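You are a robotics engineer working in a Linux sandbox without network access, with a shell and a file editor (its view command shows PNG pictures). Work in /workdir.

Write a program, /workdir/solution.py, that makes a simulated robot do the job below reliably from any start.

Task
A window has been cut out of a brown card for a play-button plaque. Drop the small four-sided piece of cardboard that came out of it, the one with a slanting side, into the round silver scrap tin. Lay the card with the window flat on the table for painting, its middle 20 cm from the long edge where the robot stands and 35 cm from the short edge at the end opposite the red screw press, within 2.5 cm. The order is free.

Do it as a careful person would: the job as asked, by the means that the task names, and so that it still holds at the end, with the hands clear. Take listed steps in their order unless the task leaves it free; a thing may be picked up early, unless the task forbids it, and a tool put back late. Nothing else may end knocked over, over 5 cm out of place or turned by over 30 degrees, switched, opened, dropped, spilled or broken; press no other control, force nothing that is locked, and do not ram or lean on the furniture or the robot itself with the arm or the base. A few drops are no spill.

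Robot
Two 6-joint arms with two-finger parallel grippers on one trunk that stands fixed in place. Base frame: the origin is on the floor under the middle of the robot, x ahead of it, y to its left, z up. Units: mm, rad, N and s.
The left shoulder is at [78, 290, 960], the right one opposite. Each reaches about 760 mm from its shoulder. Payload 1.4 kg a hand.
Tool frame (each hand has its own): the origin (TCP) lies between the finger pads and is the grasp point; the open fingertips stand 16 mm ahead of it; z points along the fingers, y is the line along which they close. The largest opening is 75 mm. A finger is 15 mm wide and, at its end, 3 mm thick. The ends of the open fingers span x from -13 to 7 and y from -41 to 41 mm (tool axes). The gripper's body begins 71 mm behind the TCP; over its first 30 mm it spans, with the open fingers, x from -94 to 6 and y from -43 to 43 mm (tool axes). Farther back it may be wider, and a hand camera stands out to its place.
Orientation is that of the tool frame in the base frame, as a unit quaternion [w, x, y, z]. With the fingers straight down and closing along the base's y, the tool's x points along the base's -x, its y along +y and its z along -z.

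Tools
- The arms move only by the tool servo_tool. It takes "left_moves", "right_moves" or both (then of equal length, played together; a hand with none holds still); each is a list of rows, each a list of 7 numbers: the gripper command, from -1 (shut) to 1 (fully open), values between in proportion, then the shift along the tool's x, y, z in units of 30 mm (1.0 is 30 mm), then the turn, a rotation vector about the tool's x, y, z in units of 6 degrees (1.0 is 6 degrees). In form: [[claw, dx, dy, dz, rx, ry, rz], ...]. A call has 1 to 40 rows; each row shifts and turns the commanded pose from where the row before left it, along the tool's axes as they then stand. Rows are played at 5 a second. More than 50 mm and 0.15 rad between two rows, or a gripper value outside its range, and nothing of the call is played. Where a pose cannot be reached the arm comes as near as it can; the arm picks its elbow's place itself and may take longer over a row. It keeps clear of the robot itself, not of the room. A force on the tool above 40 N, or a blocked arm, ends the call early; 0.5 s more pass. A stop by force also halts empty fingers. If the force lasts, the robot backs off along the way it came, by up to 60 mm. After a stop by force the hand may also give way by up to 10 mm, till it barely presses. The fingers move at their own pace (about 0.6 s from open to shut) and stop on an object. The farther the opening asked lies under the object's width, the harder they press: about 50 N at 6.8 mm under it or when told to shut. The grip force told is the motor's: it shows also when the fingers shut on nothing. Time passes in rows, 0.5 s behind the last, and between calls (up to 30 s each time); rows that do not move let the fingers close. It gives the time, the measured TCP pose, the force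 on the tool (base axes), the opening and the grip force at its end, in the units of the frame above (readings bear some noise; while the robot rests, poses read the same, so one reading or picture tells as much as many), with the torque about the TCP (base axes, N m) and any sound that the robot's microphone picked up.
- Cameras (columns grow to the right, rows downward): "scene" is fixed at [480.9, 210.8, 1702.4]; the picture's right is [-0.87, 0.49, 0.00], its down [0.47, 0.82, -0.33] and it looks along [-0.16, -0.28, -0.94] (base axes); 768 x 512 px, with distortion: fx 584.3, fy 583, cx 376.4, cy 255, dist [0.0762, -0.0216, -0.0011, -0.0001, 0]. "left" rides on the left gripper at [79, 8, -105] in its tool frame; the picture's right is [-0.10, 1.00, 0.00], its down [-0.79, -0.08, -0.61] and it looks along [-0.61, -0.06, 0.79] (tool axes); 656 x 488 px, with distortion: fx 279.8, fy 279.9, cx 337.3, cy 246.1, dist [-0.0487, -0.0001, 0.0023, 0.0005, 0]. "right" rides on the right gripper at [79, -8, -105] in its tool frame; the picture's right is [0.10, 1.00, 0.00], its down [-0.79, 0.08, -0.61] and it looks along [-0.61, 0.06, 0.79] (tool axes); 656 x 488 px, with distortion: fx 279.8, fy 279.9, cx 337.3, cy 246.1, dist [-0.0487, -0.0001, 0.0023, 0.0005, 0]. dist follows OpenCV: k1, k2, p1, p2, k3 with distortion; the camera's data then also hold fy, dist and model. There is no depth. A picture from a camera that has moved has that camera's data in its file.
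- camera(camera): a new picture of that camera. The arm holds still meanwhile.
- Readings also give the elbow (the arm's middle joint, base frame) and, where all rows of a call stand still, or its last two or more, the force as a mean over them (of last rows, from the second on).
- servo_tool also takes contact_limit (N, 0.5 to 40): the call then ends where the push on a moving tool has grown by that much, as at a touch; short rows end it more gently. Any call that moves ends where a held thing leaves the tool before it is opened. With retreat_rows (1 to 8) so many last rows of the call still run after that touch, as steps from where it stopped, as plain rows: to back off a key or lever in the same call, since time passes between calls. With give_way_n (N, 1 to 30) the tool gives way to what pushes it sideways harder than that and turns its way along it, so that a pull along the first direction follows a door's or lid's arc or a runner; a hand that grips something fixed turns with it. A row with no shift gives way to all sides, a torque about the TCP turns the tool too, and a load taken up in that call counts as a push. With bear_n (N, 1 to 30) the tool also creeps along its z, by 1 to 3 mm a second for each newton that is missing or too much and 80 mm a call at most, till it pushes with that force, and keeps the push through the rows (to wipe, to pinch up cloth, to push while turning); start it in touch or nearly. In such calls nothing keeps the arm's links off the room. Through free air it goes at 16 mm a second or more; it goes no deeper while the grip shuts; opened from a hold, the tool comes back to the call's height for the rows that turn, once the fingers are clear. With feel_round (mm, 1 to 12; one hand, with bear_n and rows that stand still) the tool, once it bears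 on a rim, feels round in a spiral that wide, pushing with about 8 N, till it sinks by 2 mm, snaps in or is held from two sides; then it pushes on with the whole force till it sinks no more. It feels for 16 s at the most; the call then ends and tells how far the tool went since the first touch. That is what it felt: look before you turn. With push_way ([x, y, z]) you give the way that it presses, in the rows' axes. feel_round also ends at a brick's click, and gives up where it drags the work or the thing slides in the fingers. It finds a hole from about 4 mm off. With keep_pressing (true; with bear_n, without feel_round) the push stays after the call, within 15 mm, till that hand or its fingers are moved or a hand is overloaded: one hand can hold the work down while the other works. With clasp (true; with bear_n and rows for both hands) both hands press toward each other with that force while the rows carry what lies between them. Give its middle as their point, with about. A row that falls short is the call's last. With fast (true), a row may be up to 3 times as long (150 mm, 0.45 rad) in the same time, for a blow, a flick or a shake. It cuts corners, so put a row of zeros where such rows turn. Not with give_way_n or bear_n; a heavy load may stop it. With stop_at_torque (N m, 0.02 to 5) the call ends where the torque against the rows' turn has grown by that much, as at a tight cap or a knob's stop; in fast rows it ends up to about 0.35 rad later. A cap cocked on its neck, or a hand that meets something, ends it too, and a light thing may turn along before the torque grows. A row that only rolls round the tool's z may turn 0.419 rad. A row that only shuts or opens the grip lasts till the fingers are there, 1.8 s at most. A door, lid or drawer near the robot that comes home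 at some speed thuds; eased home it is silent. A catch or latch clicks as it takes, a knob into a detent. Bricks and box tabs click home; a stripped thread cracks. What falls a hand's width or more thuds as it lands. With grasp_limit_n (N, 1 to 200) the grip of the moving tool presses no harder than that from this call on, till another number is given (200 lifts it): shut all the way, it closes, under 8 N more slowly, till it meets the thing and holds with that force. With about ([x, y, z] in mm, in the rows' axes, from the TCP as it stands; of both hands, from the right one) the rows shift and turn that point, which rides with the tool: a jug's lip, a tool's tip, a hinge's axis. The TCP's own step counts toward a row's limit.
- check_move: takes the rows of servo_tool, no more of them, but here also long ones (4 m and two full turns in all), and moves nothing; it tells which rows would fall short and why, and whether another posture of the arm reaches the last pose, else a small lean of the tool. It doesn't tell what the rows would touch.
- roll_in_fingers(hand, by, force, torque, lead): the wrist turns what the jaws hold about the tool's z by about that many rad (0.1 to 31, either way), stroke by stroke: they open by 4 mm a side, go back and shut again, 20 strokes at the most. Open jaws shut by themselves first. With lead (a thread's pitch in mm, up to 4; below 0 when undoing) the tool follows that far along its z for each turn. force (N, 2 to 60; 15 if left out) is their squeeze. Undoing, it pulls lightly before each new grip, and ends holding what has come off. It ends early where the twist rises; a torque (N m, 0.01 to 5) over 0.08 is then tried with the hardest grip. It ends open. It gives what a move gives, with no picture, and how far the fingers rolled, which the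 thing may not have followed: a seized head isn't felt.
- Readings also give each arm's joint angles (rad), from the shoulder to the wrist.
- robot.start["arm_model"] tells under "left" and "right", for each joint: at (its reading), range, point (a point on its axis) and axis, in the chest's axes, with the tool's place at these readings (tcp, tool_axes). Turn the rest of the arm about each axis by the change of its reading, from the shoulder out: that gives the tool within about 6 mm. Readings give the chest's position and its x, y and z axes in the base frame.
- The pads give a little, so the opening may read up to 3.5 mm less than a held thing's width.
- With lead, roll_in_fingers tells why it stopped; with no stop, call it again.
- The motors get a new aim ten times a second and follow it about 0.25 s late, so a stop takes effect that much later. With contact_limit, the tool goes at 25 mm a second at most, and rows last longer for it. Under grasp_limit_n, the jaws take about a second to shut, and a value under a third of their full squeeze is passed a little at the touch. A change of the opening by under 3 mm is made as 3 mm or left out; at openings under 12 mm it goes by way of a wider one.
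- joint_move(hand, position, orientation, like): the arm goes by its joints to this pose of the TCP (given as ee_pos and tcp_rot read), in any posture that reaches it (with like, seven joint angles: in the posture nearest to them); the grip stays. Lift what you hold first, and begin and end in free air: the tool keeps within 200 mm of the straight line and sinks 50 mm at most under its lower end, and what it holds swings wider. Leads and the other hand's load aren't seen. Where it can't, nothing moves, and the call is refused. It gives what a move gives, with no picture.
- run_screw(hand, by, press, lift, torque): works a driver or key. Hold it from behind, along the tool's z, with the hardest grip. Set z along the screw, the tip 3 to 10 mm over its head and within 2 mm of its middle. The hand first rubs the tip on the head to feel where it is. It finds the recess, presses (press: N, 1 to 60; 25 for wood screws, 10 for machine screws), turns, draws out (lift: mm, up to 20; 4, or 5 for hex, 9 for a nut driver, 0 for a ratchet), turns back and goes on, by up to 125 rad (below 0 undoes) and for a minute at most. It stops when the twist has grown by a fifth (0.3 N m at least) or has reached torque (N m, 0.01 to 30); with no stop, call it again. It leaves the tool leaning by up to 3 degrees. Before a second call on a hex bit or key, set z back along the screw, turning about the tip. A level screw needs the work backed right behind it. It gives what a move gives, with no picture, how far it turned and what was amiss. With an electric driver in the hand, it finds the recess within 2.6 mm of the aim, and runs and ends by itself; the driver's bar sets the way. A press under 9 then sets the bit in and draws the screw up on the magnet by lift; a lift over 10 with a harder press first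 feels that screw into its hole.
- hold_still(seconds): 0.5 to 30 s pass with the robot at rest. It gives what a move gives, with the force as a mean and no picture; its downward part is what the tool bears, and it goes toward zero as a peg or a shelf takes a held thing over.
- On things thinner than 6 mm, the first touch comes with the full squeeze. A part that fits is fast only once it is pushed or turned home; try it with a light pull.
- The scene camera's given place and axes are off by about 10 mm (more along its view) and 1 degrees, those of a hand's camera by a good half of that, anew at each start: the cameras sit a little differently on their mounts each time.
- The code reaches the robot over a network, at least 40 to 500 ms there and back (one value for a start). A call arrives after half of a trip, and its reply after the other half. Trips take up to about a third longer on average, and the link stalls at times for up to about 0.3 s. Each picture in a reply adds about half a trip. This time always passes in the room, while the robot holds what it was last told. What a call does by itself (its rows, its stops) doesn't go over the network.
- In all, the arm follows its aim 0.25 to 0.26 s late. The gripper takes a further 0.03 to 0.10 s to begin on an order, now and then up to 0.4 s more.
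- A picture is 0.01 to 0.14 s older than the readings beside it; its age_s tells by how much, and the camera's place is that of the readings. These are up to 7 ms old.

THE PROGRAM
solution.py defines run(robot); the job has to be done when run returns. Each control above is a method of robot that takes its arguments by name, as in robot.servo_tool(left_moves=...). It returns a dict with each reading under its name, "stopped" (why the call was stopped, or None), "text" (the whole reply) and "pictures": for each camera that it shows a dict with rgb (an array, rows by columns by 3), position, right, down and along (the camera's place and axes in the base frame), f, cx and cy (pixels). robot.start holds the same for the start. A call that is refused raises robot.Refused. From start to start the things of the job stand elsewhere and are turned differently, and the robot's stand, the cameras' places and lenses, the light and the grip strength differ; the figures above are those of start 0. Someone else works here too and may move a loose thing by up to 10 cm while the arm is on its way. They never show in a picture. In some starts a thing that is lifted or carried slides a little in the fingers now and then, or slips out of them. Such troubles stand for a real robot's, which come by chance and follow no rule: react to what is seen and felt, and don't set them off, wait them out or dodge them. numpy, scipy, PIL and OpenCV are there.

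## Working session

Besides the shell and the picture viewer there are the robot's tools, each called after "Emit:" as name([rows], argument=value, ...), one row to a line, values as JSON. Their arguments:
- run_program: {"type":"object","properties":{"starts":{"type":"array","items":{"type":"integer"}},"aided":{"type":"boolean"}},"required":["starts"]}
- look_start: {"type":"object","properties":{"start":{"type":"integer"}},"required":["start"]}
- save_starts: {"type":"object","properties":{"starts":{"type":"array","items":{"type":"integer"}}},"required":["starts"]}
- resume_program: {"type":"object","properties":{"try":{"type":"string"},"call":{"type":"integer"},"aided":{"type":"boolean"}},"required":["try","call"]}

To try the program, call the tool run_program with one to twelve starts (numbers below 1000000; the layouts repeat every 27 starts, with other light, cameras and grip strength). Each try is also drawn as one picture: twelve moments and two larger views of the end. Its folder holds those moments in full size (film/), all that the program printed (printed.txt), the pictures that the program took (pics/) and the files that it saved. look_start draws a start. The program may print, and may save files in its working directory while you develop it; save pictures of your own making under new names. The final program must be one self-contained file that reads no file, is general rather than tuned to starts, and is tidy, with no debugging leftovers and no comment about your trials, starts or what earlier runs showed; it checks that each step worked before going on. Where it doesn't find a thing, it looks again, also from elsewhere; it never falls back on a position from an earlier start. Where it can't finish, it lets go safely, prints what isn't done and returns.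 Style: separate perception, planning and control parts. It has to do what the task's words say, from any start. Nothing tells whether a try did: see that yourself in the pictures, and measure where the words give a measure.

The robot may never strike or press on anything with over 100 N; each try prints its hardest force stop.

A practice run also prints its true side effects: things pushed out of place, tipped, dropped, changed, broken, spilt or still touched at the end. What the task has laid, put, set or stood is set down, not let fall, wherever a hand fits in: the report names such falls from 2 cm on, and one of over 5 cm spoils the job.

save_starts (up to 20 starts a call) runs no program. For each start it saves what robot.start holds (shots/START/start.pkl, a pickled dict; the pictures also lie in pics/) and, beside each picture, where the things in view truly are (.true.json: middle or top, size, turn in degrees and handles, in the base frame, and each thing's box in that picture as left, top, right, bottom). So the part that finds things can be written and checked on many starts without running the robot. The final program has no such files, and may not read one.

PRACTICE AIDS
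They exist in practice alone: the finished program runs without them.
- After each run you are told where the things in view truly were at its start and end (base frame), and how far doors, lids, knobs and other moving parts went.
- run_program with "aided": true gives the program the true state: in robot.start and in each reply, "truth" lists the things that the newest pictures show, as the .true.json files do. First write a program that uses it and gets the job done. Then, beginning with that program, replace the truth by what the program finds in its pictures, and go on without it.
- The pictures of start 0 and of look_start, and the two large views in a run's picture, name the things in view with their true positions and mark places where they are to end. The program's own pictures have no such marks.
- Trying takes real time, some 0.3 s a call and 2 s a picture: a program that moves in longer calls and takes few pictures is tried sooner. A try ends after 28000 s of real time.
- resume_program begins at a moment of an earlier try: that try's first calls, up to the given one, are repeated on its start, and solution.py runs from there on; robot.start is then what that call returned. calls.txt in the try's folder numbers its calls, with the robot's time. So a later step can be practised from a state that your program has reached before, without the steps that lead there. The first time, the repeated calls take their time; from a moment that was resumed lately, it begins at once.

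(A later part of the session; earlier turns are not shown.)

Emit:
run_program(starts=[1000,1001,1002,1003,1004,1005,1006,1007,1008,1009,1010,1011])

```text
start 1000: the program ran to its end; ended at 87 s after 62 calls; force stops 0; side effects: none; picture: runs/026_start1000/film.png
truly, at the start (base frame, mm): cardboard cut-out middle [474.0, -140.0, 761.0], turned -90.0 degrees; scrap tin middle [586.0, -192.0, 781.0], turned -109.0 degrees; window card middle [500.0, 170.0, 761.0], turned -90.0 degrees; front strip top [500.0, -450.0, 760.0], turned -90.0 degrees; cardboard offcut middle [569.0, -187.0, 765.0], turned -113.0 degrees; cardboard offcut middle [586.0, -192.0, 765.0], turned -107.0 degrees; cardboard offcut middle [603.0, -196.0, 765.0], turned -101.0 degrees
truly, at the end (base frame, mm): cardboard cut-out middle [591.0, -193.0, 781.0], turned -75.0 degrees; scrap tin middle [586.0, -192.0, 781.0], turned -109.0 degrees; window card middle [571.0, 2.0, 761.0], turned -89.0 degrees; front strip top [500.0, -450.0, 760.0], turned -90.0 degrees; cardboard offcut middle [568.0, -187.0, 765.0], turned -112.0 degrees; press-out ring middle [688.0, -640.0, 775.0], turned -90.0 degrees
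truly, parts that move: board clip turns from 0 (shut) to 28 (open) degrees: -0 at the start, -0 to -0 on the way, -0 at the end
Done: the cut-out is in the tin and the card lies at its place.

start 1001: the program ran to its end; ended at 87 s after 60 calls; force stops 0; side effects: none; picture: runs/026_start1001/film.png
truly, at the start (base frame, mm): cardboard cut-out middle [424.0, -140.0, 761.0], turned -90.0 degrees; scrap tin middle [515.0, -327.0, 781.0], turned 172.0 degrees; window card middle [450.0, 170.0, 761.0], turned -90.0 degrees; front strip top [450.0, -450.0, 760.0], turned -90.0 degrees; cardboard offcut middle [516.0, -309.0, 765.0], turned 168.0 degrees; cardboard offcut middle [515.0, -327.0, 765.0], turned 174.0 degrees; cardboard offcut middle [514.0, -345.0, 765.0], turned 180.0 degrees
truly, at the end (base frame, mm): cardboard cut-out middle [518.0, -327.0, 782.0], turned -87.0 degrees; scrap tin middle [515.0, -327.0, 781.0], turned 172.0 degrees; window card middle [523.0, 3.0, 761.0], turned -90.0 degrees; front strip top [450.0, -450.0, 760.0], turned -90.0 degrees; press-out ring middle [638.0, -640.0, 775.0], turned -90.0 degrees; sponge middle [650.0, 275.0, 776.0]
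truly, parts that move: board clip turns from 0 (shut) to 28 (open) degrees: -0 at the start, -0 to -0 on the way, -0 at the end
Done: the cut-out is in the tin and the card lies at its place.

start 1002: the program ran to its end; ended at 105 s after 68 calls; force stops 0; side effects: none; picture: runs/026_start1002/film.png
truly, at the start (base frame, mm): cardboard cut-out middle [424.0, -190.0, 761.0], turned -90.0 degrees; scrap tin middle [521.0, -230.0, 781.0], turned 175.0 degrees; window card middle [450.0, 120.0, 761.0], turned -90.0 degrees; front strip top [450.0, -500.0, 760.0], turned -90.0 degrees; cardboard offcut middle [521.0, -248.0, 765.0], turned -177.0 degrees; cardboard offcut middle [521.0, -230.0, 765.0], turned 177.0 degrees; cardboard offcut middle [522.0, -212.0, 765.0], turned 171.0 degrees
truly, at the end (base frame, mm): cardboard cut-out middle [523.0, -229.0, 783.0], turned -73.0 degrees; scrap tin middle [521.0, -230.0, 781.0], turned 175.0 degrees; window card middle [522.0, -48.0, 761.0], turned -89.0 degrees; front strip top [450.0, -500.0, 760.0], turned -90.0 degrees; cardboard offcut middle [521.0, -248.0, 765.0], turned -177.0 degrees; cardboard offcut middle [522.0, -212.0, 765.0], turned 171.0 degrees; press-out ring middle [638.0, -690.0, 775.0], turned -90.0 degrees; sponge middle [650.0, 225.0, 776.0]
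truly, parts that move: board clip turns from 0 (shut) to 28 (open) degrees: -0 at the start, -0 to -0 on the way, -0 at the end
Done: the cut-out is in the tin and the card lies at its place.

start 1003: the program ran to its end; ended at 83 s after 63 calls; force stops 0; side effects: none; picture: runs/026_start1003/film.png
truly, at the start (base frame, mm): cardboard cut-out middle [374.0, -40.0, 761.0], turned -90.0 degrees; scrap tin middle [455.0, -2.0, 781.0], turned 73.0 degrees; window card middle [400.0, 270.0, 761.0], turned -90.0 degrees; front strip top [400.0, -350.0, 760.0], turned -90.0 degrees; cardboard offcut middle [437.0, 1.0, 765.0], turned 81.0 degrees; cardboard offcut middle [455.0, -3.0, 765.0], turned 75.0 degrees; cardboard offcut middle [473.0, -6.0, 765.0], turned 69.0 degrees; press-out ring middle [588.0, -540.0, 775.0], turned -90.0 degrees; sponge middle [600.0, 375.0, 776.0]; face card middle [645.0, 125.0, 761.0], turned -96.0 degrees
truly, at the end (base frame, mm): cardboard cut-out middle [458.0, 0.0, 781.0], turned -42.0 degrees; scrap tin middle [455.0, -2.0, 781.0], turned 73.0 degrees; window card middle [479.0, 100.0, 761.0], turned -89.0 degrees; front strip top [400.0, -350.0, 760.0], turned -90.0 degrees; press-out ring middle [588.0, -540.0, 775.0], turned -90.0 degrees; sponge middle [600.0, 375.0, 776.0]
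truly, parts that move: board clip turns from 0 (shut) to 28 (open) degrees: -0 at the start, -0 to -0 on the way, -0 at the end
Done: the cut-out is in the tin and the card lies at its place.

start 1004: the program ran to its end; ended at 90 s after 63 calls; force stops 0; side effects: none; picture: runs/026_start1004/film.png
truly, at the start (base frame, mm): cardboard cut-out middle [474.0, -140.0, 761.0], turned -90.0 degrees; scrap tin middle [555.0, -217.0, 781.0], turned -22.0 degrees; window card middle [500.0, 170.0, 761.0], turned -90.0 degrees; front strip top [500.0, -450.0, 760.0], turned -90.0 degrees; cardboard offcut middle [549.0, -234.0, 765.0], turned -26.0 degrees; cardboard offcut middle [554.0, -217.0, 765.0], turned -20.0 degrees; cardboard offcut middle [560.0, -200.0, 765.0], turned -14.0 degrees
truly, at the end (base frame, mm): cardboard cut-out middle [557.0, -216.0, 782.0], turned -70.0 degrees; scrap tin middle [555.0, -217.0, 781.0], turned -22.0 degrees; window card middle [573.0, 1.0, 761.0], turned -90.0 degrees; front strip top [500.0, -450.0, 760.0], turned -90.0 degrees; cardboard offcut middle [560.0, -200.0, 765.0], turned -14.0 degrees; press-out ring middle [688.0, -640.0, 775.0], turned -90.0 degrees; sponge middle [700.0, 275.0, 776.0]
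truly, parts that move: board clip turns from 0 (shut) to 28 (open) degrees: -0 at the start, -0 to -0 on the way, -0 at the end
Done: the cut-out is in the tin and the card lies at its place.

start 1005: the program ran to its end; ended at 94 s after 59 calls; force stops 0; side effects: none; picture: runs/026_start1005/film.png
truly, at the start (base frame, mm): cardboard cut-out middle [374.0, -90.0, 761.0], turned -90.0 degrees; scrap tin middle [451.0, -118.0, 781.0], turned -87.0 degrees; window card middle [400.0, 220.0, 761.0], turned -90.0 degrees; front strip top [400.0, -400.0, 760.0], turned -90.0 degrees; cardboard offcut middle [433.0, -120.0, 765.0], turned -91.0 degrees; cardboard offcut middle [451.0, -118.0, 765.0], turned -85.0 degrees; cardboard offcut middle [469.0, -115.0, 765.0], turned -79.0 degrees; sponge middle [600.0, 325.0, 776.0]; face card middle [645.0, 75.0, 761.0], turned -96.0 degrees
truly, at the end (base frame, mm): cardboard cut-out middle [453.0, -116.0, 780.0], turned -39.0 degrees; scrap tin middle [451.0, -118.0, 781.0], turned -87.0 degrees; window card middle [474.0, 56.0, 761.0], turned -90.0 degrees; front strip top [400.0, -400.0, 760.0], turned -90.0 degrees; sponge middle [600.0, 325.0, 776.0]; press-out ring middle [588.0, -590.0, 775.0], turned -90.0 degrees; cardboard offcut middle [433.0, -120.0, 765.0], turned -91.0 degrees; cardboard offcut middle [469.0, -115.0, 765.0], turned -79.0 degrees
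truly, parts that move: board clip turns from 0 (shut) to 28 (open) degrees: -0 at the start, -0 to -0 on the way, -0 at the end
Done: the cut-out is in the tin and the card lies at its place.

start 1006: the program ran to its end; ended at 106 s after 60 calls; force stops 0; side effects: none; picture: runs/026_start1006/film.png
truly, at the start (base frame, mm): cardboard cut-out middle [474.0, -90.0, 761.0], turned -90.0 degrees; scrap tin middle [581.0, -282.0, 781.0], turned -119.0 degrees; window card middle [500.0, 220.0, 761.0], turned -90.0 degrees; front strip top [500.0, -400.0, 760.0], turned -90.0 degrees; cardboard offcut middle [565.0, -274.0, 765.0], turned -123.0 degrees; cardboard offcut middle [581.0, -282.0, 765.0], turned -117.0 degrees; cardboard offcut middle [597.0, -289.0, 765.0], turned -111.0 degrees
truly, at the end (base frame, mm): cardboard cut-out middle [586.0, -284.0, 781.0], turned -86.0 degrees; scrap tin middle [581.0, -282.0, 781.0], turned -119.0 degrees; window card middle [575.0, 50.0, 761.0], turned -89.0 degrees; front strip top [500.0, -400.0, 760.0], turned -90.0 degrees; cardboard offcut middle [565.0, -274.0, 765.0], turned -123.0 degrees; cardboard offcut middle [597.0, -289.0, 765.0], turned -111.0 degrees; press-out ring middle [688.0, -590.0, 775.0], turned -90.0 degrees; sponge middle [700.0, 325.0, 776.0]
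truly, parts that move: board clip turns from 0 (shut) to 28 (open) degrees: -0 at the start, -0 to -0 on the way, -0 at the end
Done: the cut-out is in the tin and the card lies at its place.

start 1007: the program ran to its end; ended at 85 s after 60 calls; force stops 0; side effects: none; picture: runs/026_start1007/film.png
truly, at the start (base frame, mm): cardboard cut-out middle [524.0, -40.0, 761.0], turned -90.0 degrees; scrap tin middle [583.0, -211.0, 781.0], turned 29.0 degrees; window card middle [550.0, 270.0, 761.0], turned -90.0 degrees; front strip top [550.0, -350.0, 760.0], turned -90.0 degrees; cardboard offcut middle [573.0, -197.0, 765.0], turned 37.0 degrees; cardboard offcut middle [583.0, -211.0, 765.0], turned 31.0 degrees; cardboard offcut middle [593.0, -226.0, 765.0], turned 25.0 degrees
truly, at the end (base frame, mm): cardboard cut-out middle [585.0, -210.0, 780.0], turned -55.0 degrees; scrap tin middle [583.0, -211.0, 781.0], turned 29.0 degrees; window card middle [623.0, 101.0, 761.0], turned -88.0 degrees; front strip top [550.0, -350.0, 760.0], turned -90.0 degrees; cardboard offcut middle [594.0, -225.0, 765.0], turned 25.0 degrees; cardboard offcut middle [573.0, -197.0, 765.0], turned 37.0 degrees
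truly, parts that move: board clip turns from 0 (shut) to 28 (open) degrees: -0 at the start, -0 to -0 on the way, -0 at the end
Done: the cut-out is in the tin and the card lies at its place.

start 1008: the program ran to its end; ended at 103 s after 70 calls; force stops 0; side effects: none; picture: runs/026_start1008/film.png
truly, at the start (base frame, mm): cardboard cut-out middle [424.0, -90.0, 761.0], turned -90.0 degrees; scrap tin middle [510.0, -183.0, 781.0], turned 128.0 degrees; window card middle [450.0, 220.0, 761.0], turned -90.0 degrees; front strip top [450.0, -400.0, 760.0], turned -90.0 degrees; cardboard offcut middle [497.0, -196.0, 765.0], turned 136.0 degrees; cardboard offcut middle [510.0, -183.0, 765.0], turned 130.0 degrees; cardboard offcut middle [524.0, -171.0, 765.0], turned 124.0 degrees; sponge middle [650.0, 325.0, 776.0]
truly, at the end (base frame, mm): cardboard cut-out middle [512.0, -181.0, 781.0], turned -52.0 degrees; scrap tin middle [510.0, -183.0, 781.0], turned 128.0 degrees; window card middle [524.0, 50.0, 761.0], turned -89.0 degrees; front strip top [450.0, -400.0, 760.0], turned -90.0 degrees; press-out ring middle [638.0, -590.0, 775.0], turned -90.0 degrees; sponge middle [650.0, 325.0, 776.0]; cardboard offcut middle [524.0, -171.0, 765.0], turned 124.0 degrees
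truly, parts that move: board clip turns from 0 (shut) to 28 (open) degrees: -0 at the start, -0 to -0 on the way, -0 at the end
Done: the cut-out is in the tin and the card lies at its place.

start 1009: the program ran to its end; ended at 128 s after 72 calls; force stops 0; side effects: none; picture: runs/026_start1009/film.png
truly, at the start (base frame, mm): cardboard cut-out middle [424.0, -40.0, 761.0], turned -90.0 degrees; scrap tin middle [474.0, -206.0, 781.0], turned -134.0 degrees; window card middle [450.0, 270.0, 761.0], turned -90.0 degrees; front strip top [450.0, -350.0, 760.0], turned -90.0 degrees; cardboard offcut middle [488.0, -217.0, 765.0], turned -126.0 degrees; cardboard offcut middle [474.0, -206.0, 765.0], turned -132.0 degrees; cardboard offcut middle [460.0, -194.0, 765.0], turned -138.0 degrees; press-out ring middle [638.0, -540.0, 775.0], turned -90.0 degrees
truly, at the end (base frame, mm): cardboard cut-out middle [476.0, -205.0, 780.0], turned -62.0 degrees; scrap tin middle [474.0, -206.0, 781.0], turned -134.0 degrees; window card middle [522.0, 95.0, 761.0], turned -89.0 degrees; front strip top [450.0, -350.0, 760.0], turned -90.0 degrees; cardboard offcut middle [488.0, -217.0, 765.0], turned -126.0 degrees; cardboard offcut middle [460.0, -194.0, 765.0], turned -138.0 degrees; press-out ring middle [638.0, -540.0, 775.0], turned -90.0 degrees; sponge middle [650.0, 375.0, 776.0]
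truly, parts that move: board clip turns from 0 (shut) to 28 (open) degrees: -0 at the start, -0 to -0 on the way, -0 at the end
Done: the cut-out is in the tin and the card lies at its place.

start 1010: the program ran to its end; ended at 79 s after 58 calls; force stops 0; side effects: none; picture: runs/026_start1010/film.png
truly, at the start (base frame, mm): cardboard cut-out middle [424.0, -90.0, 761.0], turned -90.0 degrees; scrap tin middle [520.0, -63.0, 781.0], turned -105.0 degrees; window card middle [450.0, 220.0, 761.0], turned -90.0 degrees; front strip top [450.0, -400.0, 760.0], turned -90.0 degrees; cardboard offcut middle [502.0, -59.0, 765.0], turned -109.0 degrees; cardboard offcut middle [520.0, -63.0, 765.0], turned -103.0 degrees; cardboard offcut middle [538.0, -66.0, 765.0], turned -97.0 degrees; sponge middle [650.0, 325.0, 776.0]
truly, at the end (base frame, mm): cardboard cut-out middle [523.0, -61.0, 780.0], turned -49.0 degrees; scrap tin middle [520.0, -63.0, 781.0], turned -105.0 degrees; window card middle [527.0, 54.0, 761.0], turned -89.0 degrees; press-out ring middle [638.0, -590.0, 775.0], turned -90.0 degrees; sponge middle [650.0, 325.0, 776.0]
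truly, parts that move: board clip turns from 0 (shut) to 28 (open) degrees: -0 at the start, -0 to -0 on the way, -0 at the end
Done: the cut-out is in the tin and the card lies at its place.

start 1011: the program ran to its end; ended at 87 s after 61 calls; force stops 0; side effects: none; picture: runs/026_start1011/film.png
truly, at the start (base frame, mm): cardboard cut-out middle [474.0, -40.0, 761.0], turned -90.0 degrees; scrap tin middle [574.0, -250.0, 781.0], turned 124.0 degrees; window card middle [500.0, 270.0, 761.0], turned -90.0 degrees; front strip top [500.0, -350.0, 760.0], turned -90.0 degrees; cardboard offcut middle [560.0, -262.0, 765.0], turned 132.0 degrees; cardboard offcut middle [574.0, -250.0, 765.0], turned 126.0 degrees; cardboard offcut middle [588.0, -239.0, 765.0], turned 120.0 degrees
truly, at the end (base frame, mm): cardboard cut-out middle [577.0, -251.0, 781.0], turned -70.0 degrees; scrap tin middle [574.0, -251.0, 781.0], turned 124.0 degrees; window card middle [575.0, 103.0, 761.0], turned -89.0 degrees; front strip top [500.0, -350.0, 760.0], turned -90.0 degrees; cardboard offcut middle [588.0, -240.0, 765.0], turned 120.0 degrees; press-out ring middle [688.0, -540.0, 775.0], turned -90.0 degrees; sponge middle [700.0, 375.0, 776.0]
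truly, parts that move: board clip turns from 0 (shut) to 28 (open) degrees: -0 at the start, -0 to -0 on the way, -0 at the end
Done: the cut-out is in the tin and the card lies at its place.
```

View /workdir/runs/026_start1003/film.png

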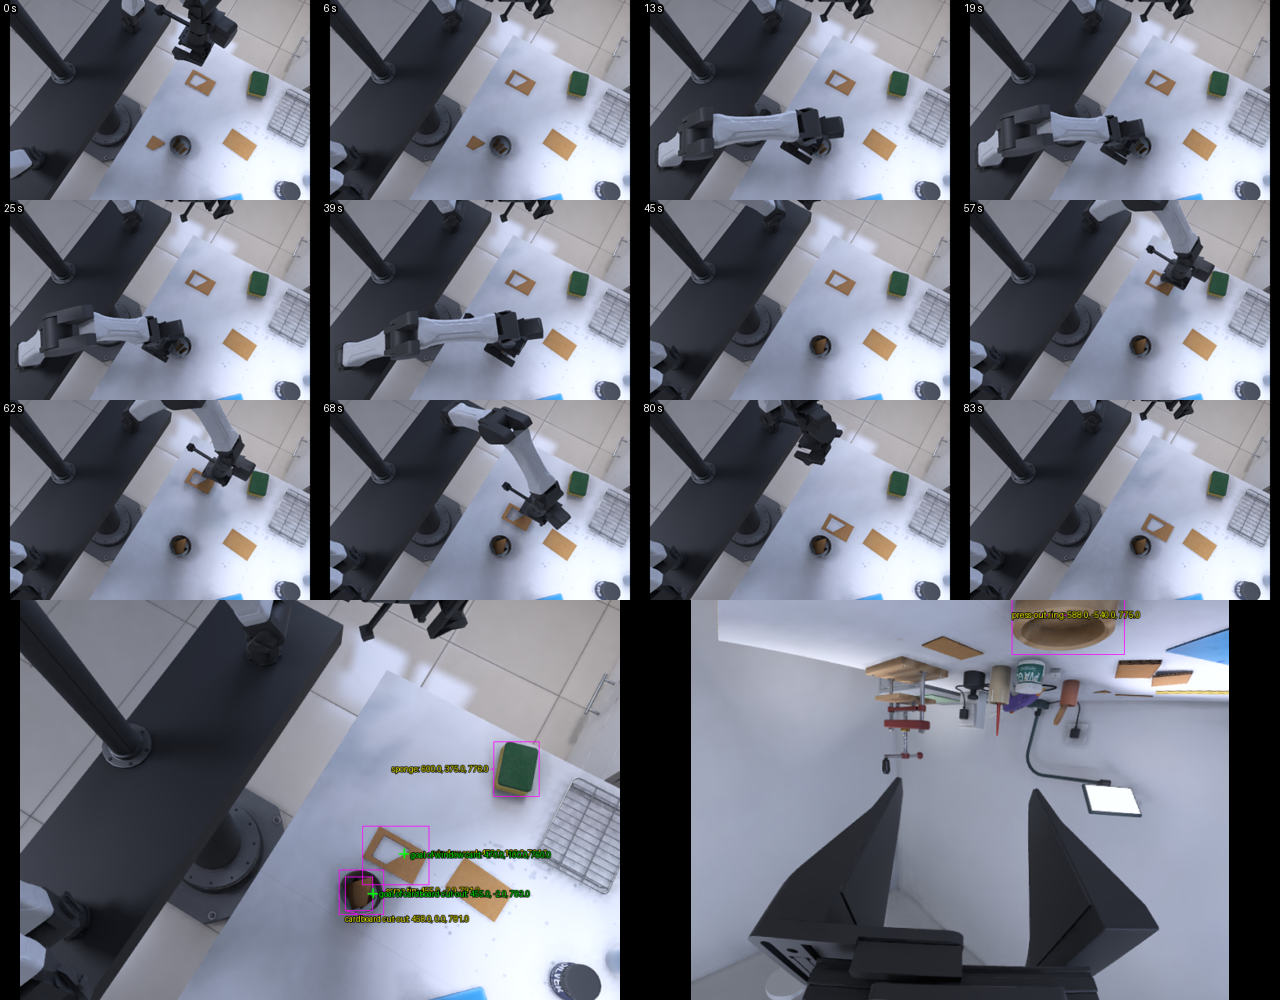

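Emit:
run_program(starts=[1012,1013,1014,1015,1016,1017,1018,1019,1020,1021,1022,1023])

```text
start 1012: the program ran to its end; ended at 81 s after 59 calls; force stops 0; side effects: none; picture: runs/027_start1012/film.png
truly, at the start (base frame, mm): cardboard cut-out middle [424.0, -40.0, 761.0], turned -90.0 degrees; scrap tin middle [494.0, -162.0, 781.0], turned 36.0 degrees; window card middle [450.0, 270.0, 761.0], turned -90.0 degrees; front strip top [450.0, -350.0, 760.0], turned -90.0 degrees; cardboard offcut middle [482.0, -149.0, 765.0], turned 44.0 degrees; cardboard offcut middle [494.0, -162.0, 765.0], turned 38.0 degrees; cardboard offcut middle [505.0, -176.0, 765.0], turned 32.0 degrees; sponge middle [650.0, 375.0, 776.0]; face card middle [695.0, 125.0, 761.0], turned -96.0 degrees
truly, at the end (base frame, mm): cardboard cut-out middle [498.0, -162.0, 781.0], turned -73.0 degrees; scrap tin middle [494.0, -162.0, 781.0], turned 36.0 degrees; window card middle [518.0, 107.0, 761.0], turned -90.0 degrees; front strip top [450.0, -350.0, 760.0], turned -90.0 degrees; press-out ring middle [638.0, -540.0, 775.0], turned -90.0 degrees; sponge middle [650.0, 375.0, 776.0]; cardboard offcut middle [505.0, -176.0, 765.0], turned 32.0 degrees; cardboard offcut middle [482.0, -149.0, 765.0], turned 44.0 degrees
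truly, parts that move: board clip turns from 0 (shut) to 28 (open) degrees: -0 at the start, -0 to -0 on the way, -0 at the end
Done: the cut-out is in the tin and the card lies at its place.

start 1013: the program ran to its end; ended at 91 s after 64 calls; force stops 0; side effects: none; picture: runs/027_start1013/film.png
truly, at the start (base frame, mm): cardboard cut-out middle [524.0, -90.0, 761.0], turned -90.0 degrees; scrap tin middle [639.0, -90.0, 781.0], turned 162.0 degrees; window card middle [550.0, 220.0, 761.0], turned -90.0 degrees; front strip top [550.0, -400.0, 760.0], turned -90.0 degrees; cardboard offcut middle [635.0, -108.0, 765.0], turned 170.0 degrees; cardboard offcut middle [639.0, -90.0, 765.0], turned 164.0 degrees; cardboard offcut middle [644.0, -73.0, 765.0], turned 158.0 degrees
truly, at the end (base frame, mm): cardboard cut-out middle [640.0, -89.0, 783.0], turned -57.0 degrees; scrap tin middle [639.0, -90.0, 781.0], turned 162.0 degrees; window card middle [624.0, 48.0, 761.0], turned -89.0 degrees; front strip top [550.0, -400.0, 760.0], turned -90.0 degrees
truly, parts that move: board clip turns from 0 (shut) to 28 (open) degrees: -0 at the start, -0 to -0 on the way, -0 at the end
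Done: the cut-out is in the tin and the card lies at its place.

start 1014: the program ran to its end; ended at 159 s after 89 calls; force stops 0; side effects: none; picture: runs/027_start1014/film.png
truly, at the start (base frame, mm): cardboard cut-out middle [524.0, -40.0, 761.0], turned -90.0 degrees; scrap tin middle [608.0, -37.0, 781.0], turned 76.0 degrees; window card middle [550.0, 270.0, 761.0], turned -90.0 degrees; front strip top [550.0, -350.0, 760.0], turned -90.0 degrees; cardboard offcut middle [590.0, -35.0, 765.0], turned 84.0 degrees
truly, at the end (base frame, mm): cardboard cut-out middle [611.0, -35.0, 780.0], turned -48.0 degrees; scrap tin middle [608.0, -37.0, 781.0], turned 76.0 degrees; window card middle [622.0, 97.0, 761.0], turned -82.0 degrees; press-out ring middle [738.0, -540.0, 775.0], turned -90.0 degrees
truly, parts that move: board clip turns from 0 (shut) to 28 (open) degrees: -0 at the start, -0 to -0 on the way, -0 at the end
Setback: the card did not stay where it was seen
Setback: the card slipped out of the fingers
Done: the cut-out is in the tin and the card lies at its place.

start 1015: the program ran to its end; ended at 83 s after 60 calls; force stops 0; side effects: none; picture: runs/027_start1015/film.png
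truly, at the start (base frame, mm): cardboard cut-out middle [424.0, -90.0, 761.0], turned -90.0 degrees; scrap tin middle [522.0, -239.0, 781.0], turned -36.0 degrees; window card middle [450.0, 220.0, 761.0], turned -90.0 degrees; front strip top [450.0, -400.0, 760.0], turned -90.0 degrees; cardboard offcut middle [512.0, -254.0, 765.0], turned -40.0 degrees; cardboard offcut middle [522.0, -239.0, 765.0], turned -34.0 degrees; cardboard offcut middle [531.0, -224.0, 765.0], turned -28.0 degrees
truly, at the end (base frame, mm): cardboard cut-out middle [524.0, -238.0, 782.0], turned -74.0 degrees; scrap tin middle [522.0, -239.0, 781.0], turned -36.0 degrees; window card middle [525.0, 51.0, 761.0], turned -89.0 degrees; front strip top [450.0, -400.0, 760.0], turned -90.0 degrees; cardboard offcut middle [512.0, -255.0, 765.0], turned -40.0 degrees; cardboard offcut middle [531.0, -224.0, 765.0], turned -28.0 degrees; press-out ring middle [638.0, -590.0, 775.0], turned -90.0 degrees; sponge middle [650.0, 325.0, 776.0]
truly, parts that move: board clip turns from 0 (shut) to 28 (open) degrees: -0 at the start, -0 to -0 on the way, -0 at the end
Done: the cut-out is in the tin and the card lies at its place.

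start 1016: the program ran to its end; ended at 118 s after 78 calls; force stops 0; side effects: none; picture: runs/027_start1016/film.png
truly, at the start (base frame, mm): cardboard cut-out middle [474.0, -40.0, 761.0], turned -90.0 degrees; scrap tin middle [553.0, -226.0, 781.0], turned 21.0 degrees; window card middle [500.0, 270.0, 761.0], turned -90.0 degrees; front strip top [500.0, -350.0, 760.0], turned -90.0 degrees; cardboard offcut middle [560.0, -243.0, 765.0], turned 17.0 degrees; cardboard offcut middle [552.0, -226.0, 765.0], turned 23.0 degrees; cardboard offcut middle [545.0, -210.0, 765.0], turned 29.0 degrees
truly, at the end (base frame, mm): cardboard cut-out middle [558.0, -227.0, 781.0], turned -75.0 degrees; scrap tin middle [553.0, -226.0, 781.0], turned 21.0 degrees; window card middle [569.0, 98.0, 761.0], turned -88.0 degrees; front strip top [500.0, -350.0, 760.0], turned -90.0 degrees; cardboard offcut middle [545.0, -210.0, 765.0], turned 29.0 degrees; press-out ring middle [688.0, -540.0, 775.0], turned -90.0 degrees; sponge middle [700.0, 375.0, 776.0]
truly, parts that move: board clip turns from 0 (shut) to 28 (open) degrees: -0 at the start, -0 to -0 on the way, -0 at the end
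Done: the cut-out is in the tin and the card lies at its place.

start 1017: the program ran to its end; ended at 134 s after 93 calls; force stops 0; side effects: none; picture: runs/027_start1017/film.png
truly, at the start (base frame, mm): cardboard cut-out middle [574.0, -40.0, 761.0], turned -90.0 degrees; scrap tin middle [654.0, -51.0, 781.0], turned -95.0 degrees; window card middle [600.0, 270.0, 761.0], turned -90.0 degrees; front strip top [600.0, -350.0, 760.0], turned -90.0 degrees
truly, at the end (base frame, mm): cardboard cut-out middle [656.0, -51.0, 780.0], turned -50.0 degrees; scrap tin middle [654.0, -52.0, 781.0], turned -95.0 degrees; window card middle [675.0, 100.0, 761.0], turned -90.0 degrees; front strip top [600.0, -350.0, 760.0], turned -90.0 degrees
truly, parts that move: board clip turns from 0 (shut) to 28 (open) degrees: -0 at the start, -0 to -0 on the way, -0 at the end
Done: the cut-out is in the tin and the card lies at its place.

start 1018: the program ran to its end; ended at 99 s after 66 calls; force stops 0; side effects: none; picture: runs/027_start1018/film.png
truly, at the start (base frame, mm): cardboard cut-out middle [474.0, -140.0, 761.0], turned -90.0 degrees; scrap tin middle [558.0, -274.0, 781.0], turned 177.0 degrees; window card middle [500.0, 170.0, 761.0], turned -90.0 degrees; front strip top [500.0, -450.0, 760.0], turned -90.0 degrees; cardboard offcut middle [558.0, -256.0, 765.0], turned 173.0 degrees; cardboard offcut middle [558.0, -274.0, 765.0], turned 179.0 degrees; cardboard offcut middle [559.0, -292.0, 765.0], turned -175.0 degrees
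truly, at the end (base frame, mm): cardboard cut-out middle [561.0, -274.0, 782.0], turned -83.0 degrees; scrap tin middle [558.0, -274.0, 781.0], turned 177.0 degrees; window card middle [572.0, 1.0, 761.0], turned -89.0 degrees; front strip top [500.0, -450.0, 760.0], turned -90.0 degrees; cardboard offcut middle [558.0, -256.0, 765.0], turned 173.0 degrees; press-out ring middle [688.0, -640.0, 775.0], turned -90.0 degrees
truly, parts that move: board clip turns from 0 (shut) to 28 (open) degrees: -0 at the start, -0 to -0 on the way, -0 at the end
Done: the cut-out is in the tin and the card lies at its place.

start 1019: the program ran to its end; ended at 80 s after 58 calls; force stops 0; side effects: none; picture: runs/027_start1019/film.png
truly, at the start (base frame, mm): cardboard cut-out middle [424.0, -40.0, 761.0], turned -90.0 degrees; scrap tin middle [518.0, -106.0, 781.0], turned 169.0 degrees; window card middle [450.0, 270.0, 761.0], turned -90.0 degrees; front strip top [450.0, -350.0, 760.0], turned -90.0 degrees; cardboard offcut middle [520.0, -88.0, 765.0], turned 165.0 degrees; cardboard offcut middle [518.0, -106.0, 765.0], turned 171.0 degrees; cardboard offcut middle [517.0, -124.0, 765.0], turned 177.0 degrees; press-out ring middle [638.0, -540.0, 775.0], turned -90.0 degrees
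truly, at the end (base frame, mm): cardboard cut-out middle [519.0, -104.0, 782.0], turned -52.0 degrees; scrap tin middle [518.0, -106.0, 781.0], turned 169.0 degrees; window card middle [524.0, 105.0, 761.0], turned -90.0 degrees; front strip top [450.0, -350.0, 760.0], turned -90.0 degrees; sponge middle [650.0, 375.0, 776.0]; press-out ring middle [638.0, -540.0, 775.0], turned -90.0 degrees
truly, parts that move: board clip turns from 0 (shut) to 28 (open) degrees: -0 at the start, -0 to -0 on the way, -0 at the end
Done: the cut-out is in the tin and the card lies at its place.

start 1020: the program ran to its end; ended at 149 s after 80 calls; force stops 0; side effects: none; picture: runs/027_start1020/film.png
truly, at the start (base frame, mm): cardboard cut-out middle [524.0, -40.0, 761.0], turned -90.0 degrees; scrap tin middle [618.0, -195.0, 781.0], turned 13.0 degrees; window card middle [550.0, 270.0, 761.0], turned -90.0 degrees; front strip top [550.0, -350.0, 760.0], turned -90.0 degrees
truly, at the end (base frame, mm): cardboard cut-out middle [617.0, -194.0, 780.0], turned 113.0 degrees; scrap tin middle [618.0, -195.0, 781.0], turned 13.0 degrees; window card middle [618.0, 102.0, 761.0], turned -89.0 degrees; front strip top [550.0, -350.0, 760.0], turned -90.0 degrees; cardboard offcut middle [612.0, -178.0, 765.0], turned 21.0 degrees; press-out ring middle [738.0, -540.0, 775.0], turned -90.0 degrees
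truly, parts that move: board clip turns from 0 (shut) to 28 (open) degrees: -0 at the start, -0 to -0 on the way, -0 at the end
Setback: the cut-out slipped out of the fingers
Done: the cut-out is in the tin and the card lies at its place.

start 1021: the program ran to its end; ended at 128 s after 78 calls; force stops 0; side effects: none; picture: runs/027_start1021/film.png
truly, at the start (base frame, mm): cardboard cut-out middle [524.0, -90.0, 761.0], turned -90.0 degrees; scrap tin middle [627.0, -205.0, 781.0], turned 137.0 degrees; window card middle [550.0, 220.0, 761.0], turned -90.0 degrees; front strip top [550.0, -400.0, 760.0], turned -90.0 degrees; cardboard offcut middle [616.0, -219.0, 765.0], turned 145.0 degrees; cardboard offcut middle [627.0, -205.0, 765.0], turned 139.0 degrees; cardboard offcut middle [639.0, -191.0, 765.0], turned 133.0 degrees
truly, at the end (base frame, mm): cardboard cut-out middle [631.0, -204.0, 781.0], turned -66.0 degrees; scrap tin middle [627.0, -205.0, 781.0], turned 137.0 degrees; window card middle [621.0, 48.0, 761.0], turned -89.0 degrees; front strip top [550.0, -400.0, 760.0], turned -90.0 degrees; cardboard offcut middle [616.0, -219.0, 765.0], turned 145.0 degrees
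truly, parts that move: board clip turns from 0 (shut) to 28 (open) degrees: -0 at the start, -0 to -0 on the way, -0 at the end
Setback: the card slipped out of the fingers
Done: the cut-out is in the tin and the card lies at its place.

start 1022: the program ran to its end; ended at 102 s after 68 calls; force stops 0; side effects: none; picture: runs/027_start1022/film.png
truly, at the start (base frame, mm): cardboard cut-out middle [374.0, -40.0, 761.0], turned -90.0 degrees; scrap tin middle [433.0, -121.0, 781.0], turned 175.0 degrees; window card middle [400.0, 270.0, 761.0], turned -90.0 degrees; front strip top [400.0, -350.0, 760.0], turned -90.0 degrees; cardboard offcut middle [433.0, -121.0, 765.0], turned 177.0 degrees; cardboard offcut middle [434.0, -103.0, 765.0], turned 171.0 degrees; cardboard offcut middle [433.0, -139.0, 765.0], turned -177.0 degrees; board clip middle [665.0, -136.0, 776.0], turned to -0.0 degrees (shut 0.0, open 28.0); face card middle [645.0, 125.0, 761.0], turned -96.0 degrees; sponge middle [600.0, 375.0, 776.0]
truly, at the end (base frame, mm): cardboard cut-out middle [435.0, -119.0, 782.0], turned -41.0 degrees; scrap tin middle [433.0, -121.0, 781.0], turned 175.0 degrees; window card middle [472.0, 96.0, 761.0], turned -90.0 degrees; front strip top [400.0, -350.0, 760.0], turned -90.0 degrees; press-out ring middle [588.0, -540.0, 775.0], turned -90.0 degrees; sponge middle [600.0, 375.0, 776.0]; cardboard offcut middle [433.0, -139.0, 765.0], turned -177.0 degrees; cardboard offcut middle [434.0, -103.0, 765.0], turned 171.0 degrees
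truly, parts that move: board clip turns from 0 (shut) to 28 (open) degrees: -0 at the start, -0 to -0 on the way, -0 at the end
Setback: the card did not stay where it was seen
Done: the cut-out is in the tin and the card lies at its place.

start 1023: the program ran to its end; ended at 81 s after 64 calls; force stops 0; side effects: none; picture: runs/027_start1023/film.png
truly, at the start (base frame, mm): cardboard cut-out middle [424.0, -40.0, 761.0], turned -90.0 degrees; scrap tin middle [510.0, -123.0, 781.0], turned -1.0 degrees; window card middle [450.0, 270.0, 761.0], turned -90.0 degrees; front strip top [450.0, -350.0, 760.0], turned -90.0 degrees; cardboard offcut middle [508.0, -105.0, 765.0], turned 7.0 degrees; cardboard offcut middle [510.0, -123.0, 765.0], turned 1.0 degrees; cardboard offcut middle [511.0, -141.0, 765.0], turned -5.0 degrees; press-out ring middle [638.0, -540.0, 775.0], turned -90.0 degrees
truly, at the end (base frame, mm): cardboard cut-out middle [512.0, -121.0, 782.0], turned -56.0 degrees; scrap tin middle [510.0, -123.0, 781.0], turned -1.0 degrees; window card middle [528.0, 100.0, 761.0], turned -89.0 degrees; front strip top [450.0, -350.0, 760.0], turned -90.0 degrees; press-out ring middle [638.0, -540.0, 775.0], turned -90.0 degrees; sponge middle [650.0, 375.0, 776.0]; cardboard offcut middle [511.0, -141.0, 765.0], turned -5.0 degrees
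truly, parts that move: board clip turns from 0 (shut) to 28 (open) degrees: -0 at the start, -0 to -0 on the way, -0 at the end
Done: the cut-out is in the tin and the card lies at its place.
```

Emit:
run_program(starts=[1024,1025,1026,31337,52001,77777,123456,250250,404041,654321,808080,999001])

```text
start 1024: the program ran to its end; ended at 87 s after 62 calls; force stops 0; side effects: none; picture: runs/028_start1024/film.png
truly, at the start (base frame, mm): cardboard cut-out middle [574.0, -90.0, 761.0], turned -90.0 degrees; scrap tin middle [667.0, -117.0, 781.0], turned 123.0 degrees; window card middle [600.0, 220.0, 761.0], turned -90.0 degrees; front strip top [600.0, -400.0, 760.0], turned -90.0 degrees; cardboard offcut middle [653.0, -129.0, 765.0], turned 131.0 degrees
truly, at the end (base frame, mm): cardboard cut-out middle [669.0, -115.0, 783.0], turned -53.0 degrees; scrap tin middle [667.0, -117.0, 781.0], turned 123.0 degrees; window card middle [672.0, 51.0, 761.0], turned -89.0 degrees; front strip top [600.0, -400.0, 760.0], turned -90.0 degrees
truly, parts that move: board clip turns from 0 (shut) to 28 (open) degrees: -0 at the start, -0 to -0 on the way, -0 at the end
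Done: the cut-out is in the tin and the card lies at its place.

start 1025: the program ran to its end; ended at 84 s after 60 calls; force stops 0; side effects: none; picture: runs/028_start1025/film.png
truly, at the start (base frame, mm): cardboard cut-out middle [474.0, -90.0, 761.0], turned -90.0 degrees; scrap tin middle [555.0, -284.0, 781.0], turned -61.0 degrees; window card middle [500.0, 220.0, 761.0], turned -90.0 degrees; front strip top [500.0, -400.0, 760.0], turned -90.0 degrees; cardboard offcut middle [540.0, -294.0, 765.0], turned -65.0 degrees; cardboard offcut middle [555.0, -284.0, 765.0], turned -59.0 degrees; cardboard offcut middle [569.0, -274.0, 765.0], turned -53.0 degrees
truly, at the end (base frame, mm): cardboard cut-out middle [560.0, -286.0, 783.0], turned -78.0 degrees; scrap tin middle [555.0, -285.0, 781.0], turned -61.0 degrees; window card middle [566.0, 46.0, 761.0], turned -89.0 degrees; front strip top [500.0, -400.0, 760.0], turned -90.0 degrees; cardboard offcut middle [539.0, -294.0, 765.0], turned -65.0 degrees; cardboard offcut middle [569.0, -274.0, 765.0], turned -53.0 degrees; press-out ring middle [688.0, -590.0, 775.0], turned -90.0 degrees; sponge middle [700.0, 325.0, 776.0]
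truly, parts that move: board clip turns from 0 (shut) to 28 (open) degrees: -0 at the start, -0 to -0 on the way, -0 at the end
Done: the cut-out is in the tin and the card lies at its place.

start 1026: the program ran to its end; ended at 80 s after 60 calls; force stops 0; side effects: none; picture: runs/028_start1026/film.png
truly, at the start (base frame, mm): cardboard cut-out middle [424.0, -90.0, 761.0], turned -90.0 degrees; scrap tin middle [504.0, -230.0, 781.0], turned 157.0 degrees; window card middle [450.0, 220.0, 761.0], turned -90.0 degrees; front strip top [450.0, -400.0, 760.0], turned -90.0 degrees; cardboard offcut middle [499.0, -247.0, 765.0], turned 165.0 degrees; cardboard offcut middle [504.0, -230.0, 765.0], turned 159.0 degrees; cardboard offcut middle [510.0, -213.0, 765.0], turned 153.0 degrees; sponge middle [650.0, 325.0, 776.0]
truly, at the end (base frame, mm): cardboard cut-out middle [507.0, -229.0, 782.0], turned -76.0 degrees; scrap tin middle [504.0, -230.0, 781.0], turned 157.0 degrees; window card middle [523.0, 54.0, 761.0], turned -88.0 degrees; front strip top [450.0, -400.0, 760.0], turned -90.0 degrees; cardboard offcut middle [499.0, -247.0, 765.0], turned 165.0 degrees; cardboard offcut middle [510.0, -213.0, 765.0], turned 153.0 degrees; press-out ring middle [638.0, -590.0, 775.0], turned -90.0 degrees; sponge middle [650.0, 325.0, 776.0]
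truly, parts that move: board clip turns from 0 (shut) to 28 (open) degrees: -0 at the start, -0 to -0 on the way, -0 at the end
Done: the cut-out is in the tin and the card lies at its place.

start 31337: the program ran to its end; ended at 93 s after 62 calls; force stops 0; side effects: none; picture: runs/028_start31337/film.png
truly, at the start (base frame, mm): cardboard cut-out middle [474.0, -40.0, 761.0], turned -90.0 degrees; scrap tin middle [553.0, -226.0, 781.0], turned 21.0 degrees; window card middle [500.0, 270.0, 761.0], turned -90.0 degrees; front strip top [500.0, -350.0, 760.0], turned -90.0 degrees; cardboard offcut middle [560.0, -242.0, 765.0], turned 17.0 degrees; cardboard offcut middle [553.0, -226.0, 765.0], turned 23.0 degrees; cardboard offcut middle [545.0, -210.0, 765.0], turned 29.0 degrees
truly, at the end (base frame, mm): cardboard cut-out middle [558.0, -227.0, 781.0], turned -75.0 degrees; scrap tin middle [553.0, -226.0, 781.0], turned 21.0 degrees; window card middle [571.0, 102.0, 761.0], turned -89.0 degrees; front strip top [500.0, -350.0, 760.0], turned -90.0 degrees; cardboard offcut middle [544.0, -210.0, 765.0], turned 30.0 degrees; press-out ring middle [688.0, -540.0, 775.0], turned -90.0 degrees; sponge middle [700.0, 375.0, 776.0]
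truly, parts that move: board clip turns from 0 (shut) to 28 (open) degrees: -0 at the start, -0 to -0 on the way, -0 at the end
Done: the cut-out is in the tin and the card lies at its place.

start 52001: the program ran to its end; ended at 106 s after 74 calls; force stops 0; side effects: none; picture: runs/028_start52001/film.png
truly, at the start (base frame, mm): cardboard cut-out middle [474.0, -90.0, 761.0], turned -90.0 degrees; scrap tin middle [555.0, -284.0, 781.0], turned -61.0 degrees; window card middle [500.0, 220.0, 761.0], turned -90.0 degrees; front strip top [500.0, -400.0, 760.0], turned -90.0 degrees; cardboard offcut middle [540.0, -294.0, 765.0], turned -65.0 degrees; cardboard offcut middle [555.0, -284.0, 765.0], turned -59.0 degrees; cardboard offcut middle [569.0, -274.0, 765.0], turned -53.0 degrees
truly, at the end (base frame, mm): cardboard cut-out middle [557.0, -283.0, 783.0], turned -78.0 degrees; scrap tin middle [555.0, -284.0, 781.0], turned -61.0 degrees; window card middle [575.0, 46.0, 761.0], turned -90.0 degrees; front strip top [500.0, -400.0, 760.0], turned -90.0 degrees; cardboard offcut middle [539.0, -294.0, 765.0], turned -65.0 degrees; cardboard offcut middle [569.0, -274.0, 765.0], turned -53.0 degrees; press-out ring middle [688.0, -590.0, 775.0], turned -90.0 degrees; sponge middle [700.0, 325.0, 776.0]
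truly, parts that move: board clip turns from 0 (shut) to 28 (open) degrees: -0 at the start, -0 to -0 on the way, -0 at the end
Done: the cut-out is in the tin and the card lies at its place.

start 77777: the program ran to its end; ended at 84 s after 67 calls; force stops 0; side effects: none; picture: runs/028_start77777/film.png
truly, at the start (base frame, mm): cardboard cut-out middle [474.0, -40.0, 761.0], turned -90.0 degrees; scrap tin middle [553.0, -226.0, 781.0], turned 21.0 degrees; window card middle [500.0, 270.0, 761.0], turned -90.0 degrees; front strip top [500.0, -350.0, 760.0], turned -90.0 degrees; cardboard offcut middle [545.0, -210.0, 765.0], turned 29.0 degrees; cardboard offcut middle [553.0, -226.0, 765.0], turned 23.0 degrees; cardboard offcut middle [560.0, -242.0, 765.0], turned 17.0 degrees
truly, at the end (base frame, mm): cardboard cut-out middle [557.0, -226.0, 780.0], turned -79.0 degrees; scrap tin middle [553.0, -226.0, 781.0], turned 21.0 degrees; window card middle [576.0, 100.0, 761.0], turned -89.0 degrees; front strip top [500.0, -350.0, 760.0], turned -90.0 degrees; cardboard offcut middle [560.0, -242.0, 765.0], turned 17.0 degrees; cardboard offcut middle [545.0, -210.0, 765.0], turned 29.0 degrees; press-out ring middle [688.0, -540.0, 775.0], turned -90.0 degrees; sponge middle [700.0, 375.0, 776.0]
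truly, parts that move: board clip turns from 0 (shut) to 28 (open) degrees: -0 at the start, -0 to -0 on the way, -0 at the end
Setback: the table was not felt under the card
Done: the cut-out is in the tin and the card lies at its place.

start 123456: the program ran to its end; ended at 100 s after 62 calls; force stops 0; side effects: none; picture: runs/028_start123456/film.png
truly, at the start (base frame, mm): cardboard cut-out middle [474.0, -40.0, 761.0], turned -90.0 degrees; scrap tin middle [574.0, -250.0, 781.0], turned 124.0 degrees; window card middle [500.0, 270.0, 761.0], turned -90.0 degrees; front strip top [500.0, -350.0, 760.0], turned -90.0 degrees; cardboard offcut middle [560.0, -262.0, 765.0], turned 132.0 degrees; cardboard offcut middle [574.0, -251.0, 765.0], turned 126.0 degrees; cardboard offcut middle [588.0, -239.0, 765.0], turned 120.0 degrees
truly, at the end (base frame, mm): cardboard cut-out middle [578.0, -251.0, 781.0], turned -79.0 degrees; scrap tin middle [574.0, -250.0, 781.0], turned 124.0 degrees; window card middle [572.0, 100.0, 761.0], turned -89.0 degrees; front strip top [500.0, -350.0, 760.0], turned -90.0 degrees; cardboard offcut middle [560.0, -262.0, 765.0], turned 132.0 degrees; cardboard offcut middle [588.0, -239.0, 765.0], turned 120.0 degrees; press-out ring middle [688.0, -540.0, 775.0], turned -90.0 degrees; sponge middle [700.0, 375.0, 776.0]
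truly, parts that move: board clip turns from 0 (shut) to 28 (open) degrees: -0 at the start, -0 to -0 on the way, -0 at the end
Done: the cut-out is in the tin and the card lies at its place.

start 250250: the program ran to its end; ended at 87 s after 58 calls; force stops 0; side effects: none; picture: runs/028_start250250/film.png
truly, at the start (base frame, mm): cardboard cut-out middle [524.0, -90.0, 761.0], turned -90.0 degrees; scrap tin middle [639.0, -90.0, 781.0], turned 162.0 degrees; window card middle [550.0, 220.0, 761.0], turned -90.0 degrees; front strip top [550.0, -400.0, 760.0], turned -90.0 degrees; cardboard offcut middle [635.0, -108.0, 765.0], turned 170.0 degrees; cardboard offcut middle [639.0, -90.0, 765.0], turned 164.0 degrees; cardboard offcut middle [644.0, -73.0, 765.0], turned 158.0 degrees
truly, at the end (base frame, mm): cardboard cut-out middle [641.0, -89.0, 781.0], turned -50.0 degrees; scrap tin middle [639.0, -90.0, 781.0], turned 162.0 degrees; window card middle [626.0, 48.0, 761.0], turned -89.0 degrees; front strip top [550.0, -400.0, 760.0], turned -90.0 degrees
truly, parts that move: board clip turns from 0 (shut) to 28 (open) degrees: -0 at the start, -0 to -0 on the way, -0 at the end
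Done: the cut-out is in the tin and the card lies at its place.

start 404041: the program ran to its end; ended at 93 s after 68 calls; force stops 0; side effects: none; picture: runs/028_start404041/film.png
truly, at the start (base frame, mm): cardboard cut-out middle [424.0, -40.0, 761.0], turned -90.0 degrees; scrap tin middle [494.0, -162.0, 781.0], turned 36.0 degrees; window card middle [450.0, 270.0, 761.0], turned -90.0 degrees; front strip top [450.0, -350.0, 760.0], turned -90.0 degrees; cardboard offcut middle [505.0, -176.0, 765.0], turned 32.0 degrees; cardboard offcut middle [494.0, -162.0, 765.0], turned 38.0 degrees; cardboard offcut middle [482.0, -149.0, 765.0], turned 44.0 degrees; press-out ring middle [638.0, -540.0, 775.0], turned -90.0 degrees
truly, at the end (base frame, mm): cardboard cut-out middle [497.0, -161.0, 780.0], turned -67.0 degrees; scrap tin middle [494.0, -162.0, 781.0], turned 36.0 degrees; window card middle [513.0, 106.0, 761.0], turned -90.0 degrees; front strip top [450.0, -350.0, 760.0], turned -90.0 degrees; press-out ring middle [638.0, -540.0, 775.0], turned -90.0 degrees; sponge middle [650.0, 375.0, 776.0]; cardboard offcut middle [505.0, -176.0, 765.0], turned 32.0 degrees; cardboard offcut middle [481.0, -149.0, 765.0], turned 45.0 degrees
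truly, parts that move: board clip turns from 0 (shut) to 28 (open) degrees: -0 at the start, -0 to -0 on the way, -0 at the end
Done: the cut-out is in the tin and the card lies at its place.

start 654321: the program ran to its end; ended at 107 s after 66 calls; force stops 0; side effects: none; picture: runs/028_start654321/film.png
truly, at the start (base frame, mm): cardboard cut-out middle [424.0, -190.0, 761.0], turned -90.0 degrees; scrap tin middle [521.0, -230.0, 781.0], turned 175.0 degrees; window card middle [450.0, 120.0, 761.0], turned -90.0 degrees; front strip top [450.0, -500.0, 760.0], turned -90.0 degrees; cardboard offcut middle [522.0, -212.0, 765.0], turned 171.0 degrees; cardboard offcut middle [521.0, -230.0, 765.0], turned 177.0 degrees
truly, at the end (base frame, mm): cardboard cut-out middle [522.0, -229.0, 783.0], turned -71.0 degrees; scrap tin middle [521.0, -230.0, 781.0], turned 175.0 degrees; window card middle [522.0, -47.0, 761.0], turned -89.0 degrees; front strip top [450.0, -500.0, 760.0], turned -90.0 degrees; cardboard offcut middle [521.0, -248.0, 765.0], turned -177.0 degrees; press-out ring middle [638.0, -690.0, 775.0], turned -90.0 degrees; sponge middle [650.0, 225.0, 776.0]
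truly, parts that move: board clip turns from 0 (shut) to 28 (open) degrees: -0 at the start, -0 to -0 on the way, -0 at the end
Done: the cut-out is in the tin and the card lies at its place.

start 808080: the program ran to its end; ended at 89 s after 64 calls; force stops 0; side effects: none; picture: runs/028_start808080/film.png
truly, at the start (base frame, mm): cardboard cut-out middle [424.0, -40.0, 761.0], turned -90.0 degrees; scrap tin middle [510.0, -123.0, 781.0], turned -1.0 degrees; window card middle [450.0, 270.0, 761.0], turned -90.0 degrees; front strip top [450.0, -350.0, 760.0], turned -90.0 degrees; cardboard offcut middle [508.0, -105.0, 765.0], turned 7.0 degrees; cardboard offcut middle [509.0, -123.0, 765.0], turned 1.0 degrees; cardboard offcut middle [511.0, -141.0, 765.0], turned -5.0 degrees
truly, at the end (base frame, mm): cardboard cut-out middle [514.0, -122.0, 781.0], turned -56.0 degrees; scrap tin middle [510.0, -123.0, 781.0], turned -1.0 degrees; window card middle [524.0, 101.0, 761.0], turned -89.0 degrees; front strip top [450.0, -350.0, 760.0], turned -90.0 degrees; press-out ring middle [638.0, -540.0, 775.0], turned -90.0 degrees; sponge middle [650.0, 375.0, 776.0]; cardboard offcut middle [508.0, -105.0, 765.0], turned 7.0 degrees
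truly, parts that move: board clip turns from 0 (shut) to 28 (open) degrees: -0 at the start, -0 to -0 on the way, -0 at the end
Done: the cut-out is in the tin and the card lies at its place.

start 999001: the program ran to its end; ended at 99 s after 59 calls; force stops 0; side effects: none; picture: runs/028_start999001/film.png
truly, at the start (base frame, mm): cardboard cut-out middle [474.0, -140.0, 761.0], turned -90.0 degrees; scrap tin middle [586.0, -192.0, 781.0], turned -109.0 degrees; window card middle [500.0, 170.0, 761.0], turned -90.0 degrees; front strip top [500.0, -450.0, 760.0], turned -90.0 degrees; cardboard offcut middle [569.0, -187.0, 765.0], turned -113.0 degrees; cardboard offcut middle [586.0, -192.0, 765.0], turned -107.0 degrees; cardboard offcut middle [603.0, -196.0, 765.0], turned -101.0 degrees
truly, at the end (base frame, mm): cardboard cut-out middle [591.0, -193.0, 781.0], turned -72.0 degrees; scrap tin middle [586.0, -192.0, 781.0], turned -109.0 degrees; window card middle [574.0, 0.0, 761.0], turned -89.0 degrees; front strip top [500.0, -450.0, 760.0], turned -90.0 degrees; cardboard offcut middle [567.0, -187.0, 765.0], turned -111.0 degrees; press-out ring middle [688.0, -640.0, 775.0], turned -90.0 degrees
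truly, parts that move: board clip turns from 0 (shut) to 28 (open) degrees: -0 at the start, -0 to -0 on the way, -0 at the end
Done: the cut-out is in the tin and the card lies at its place.
```

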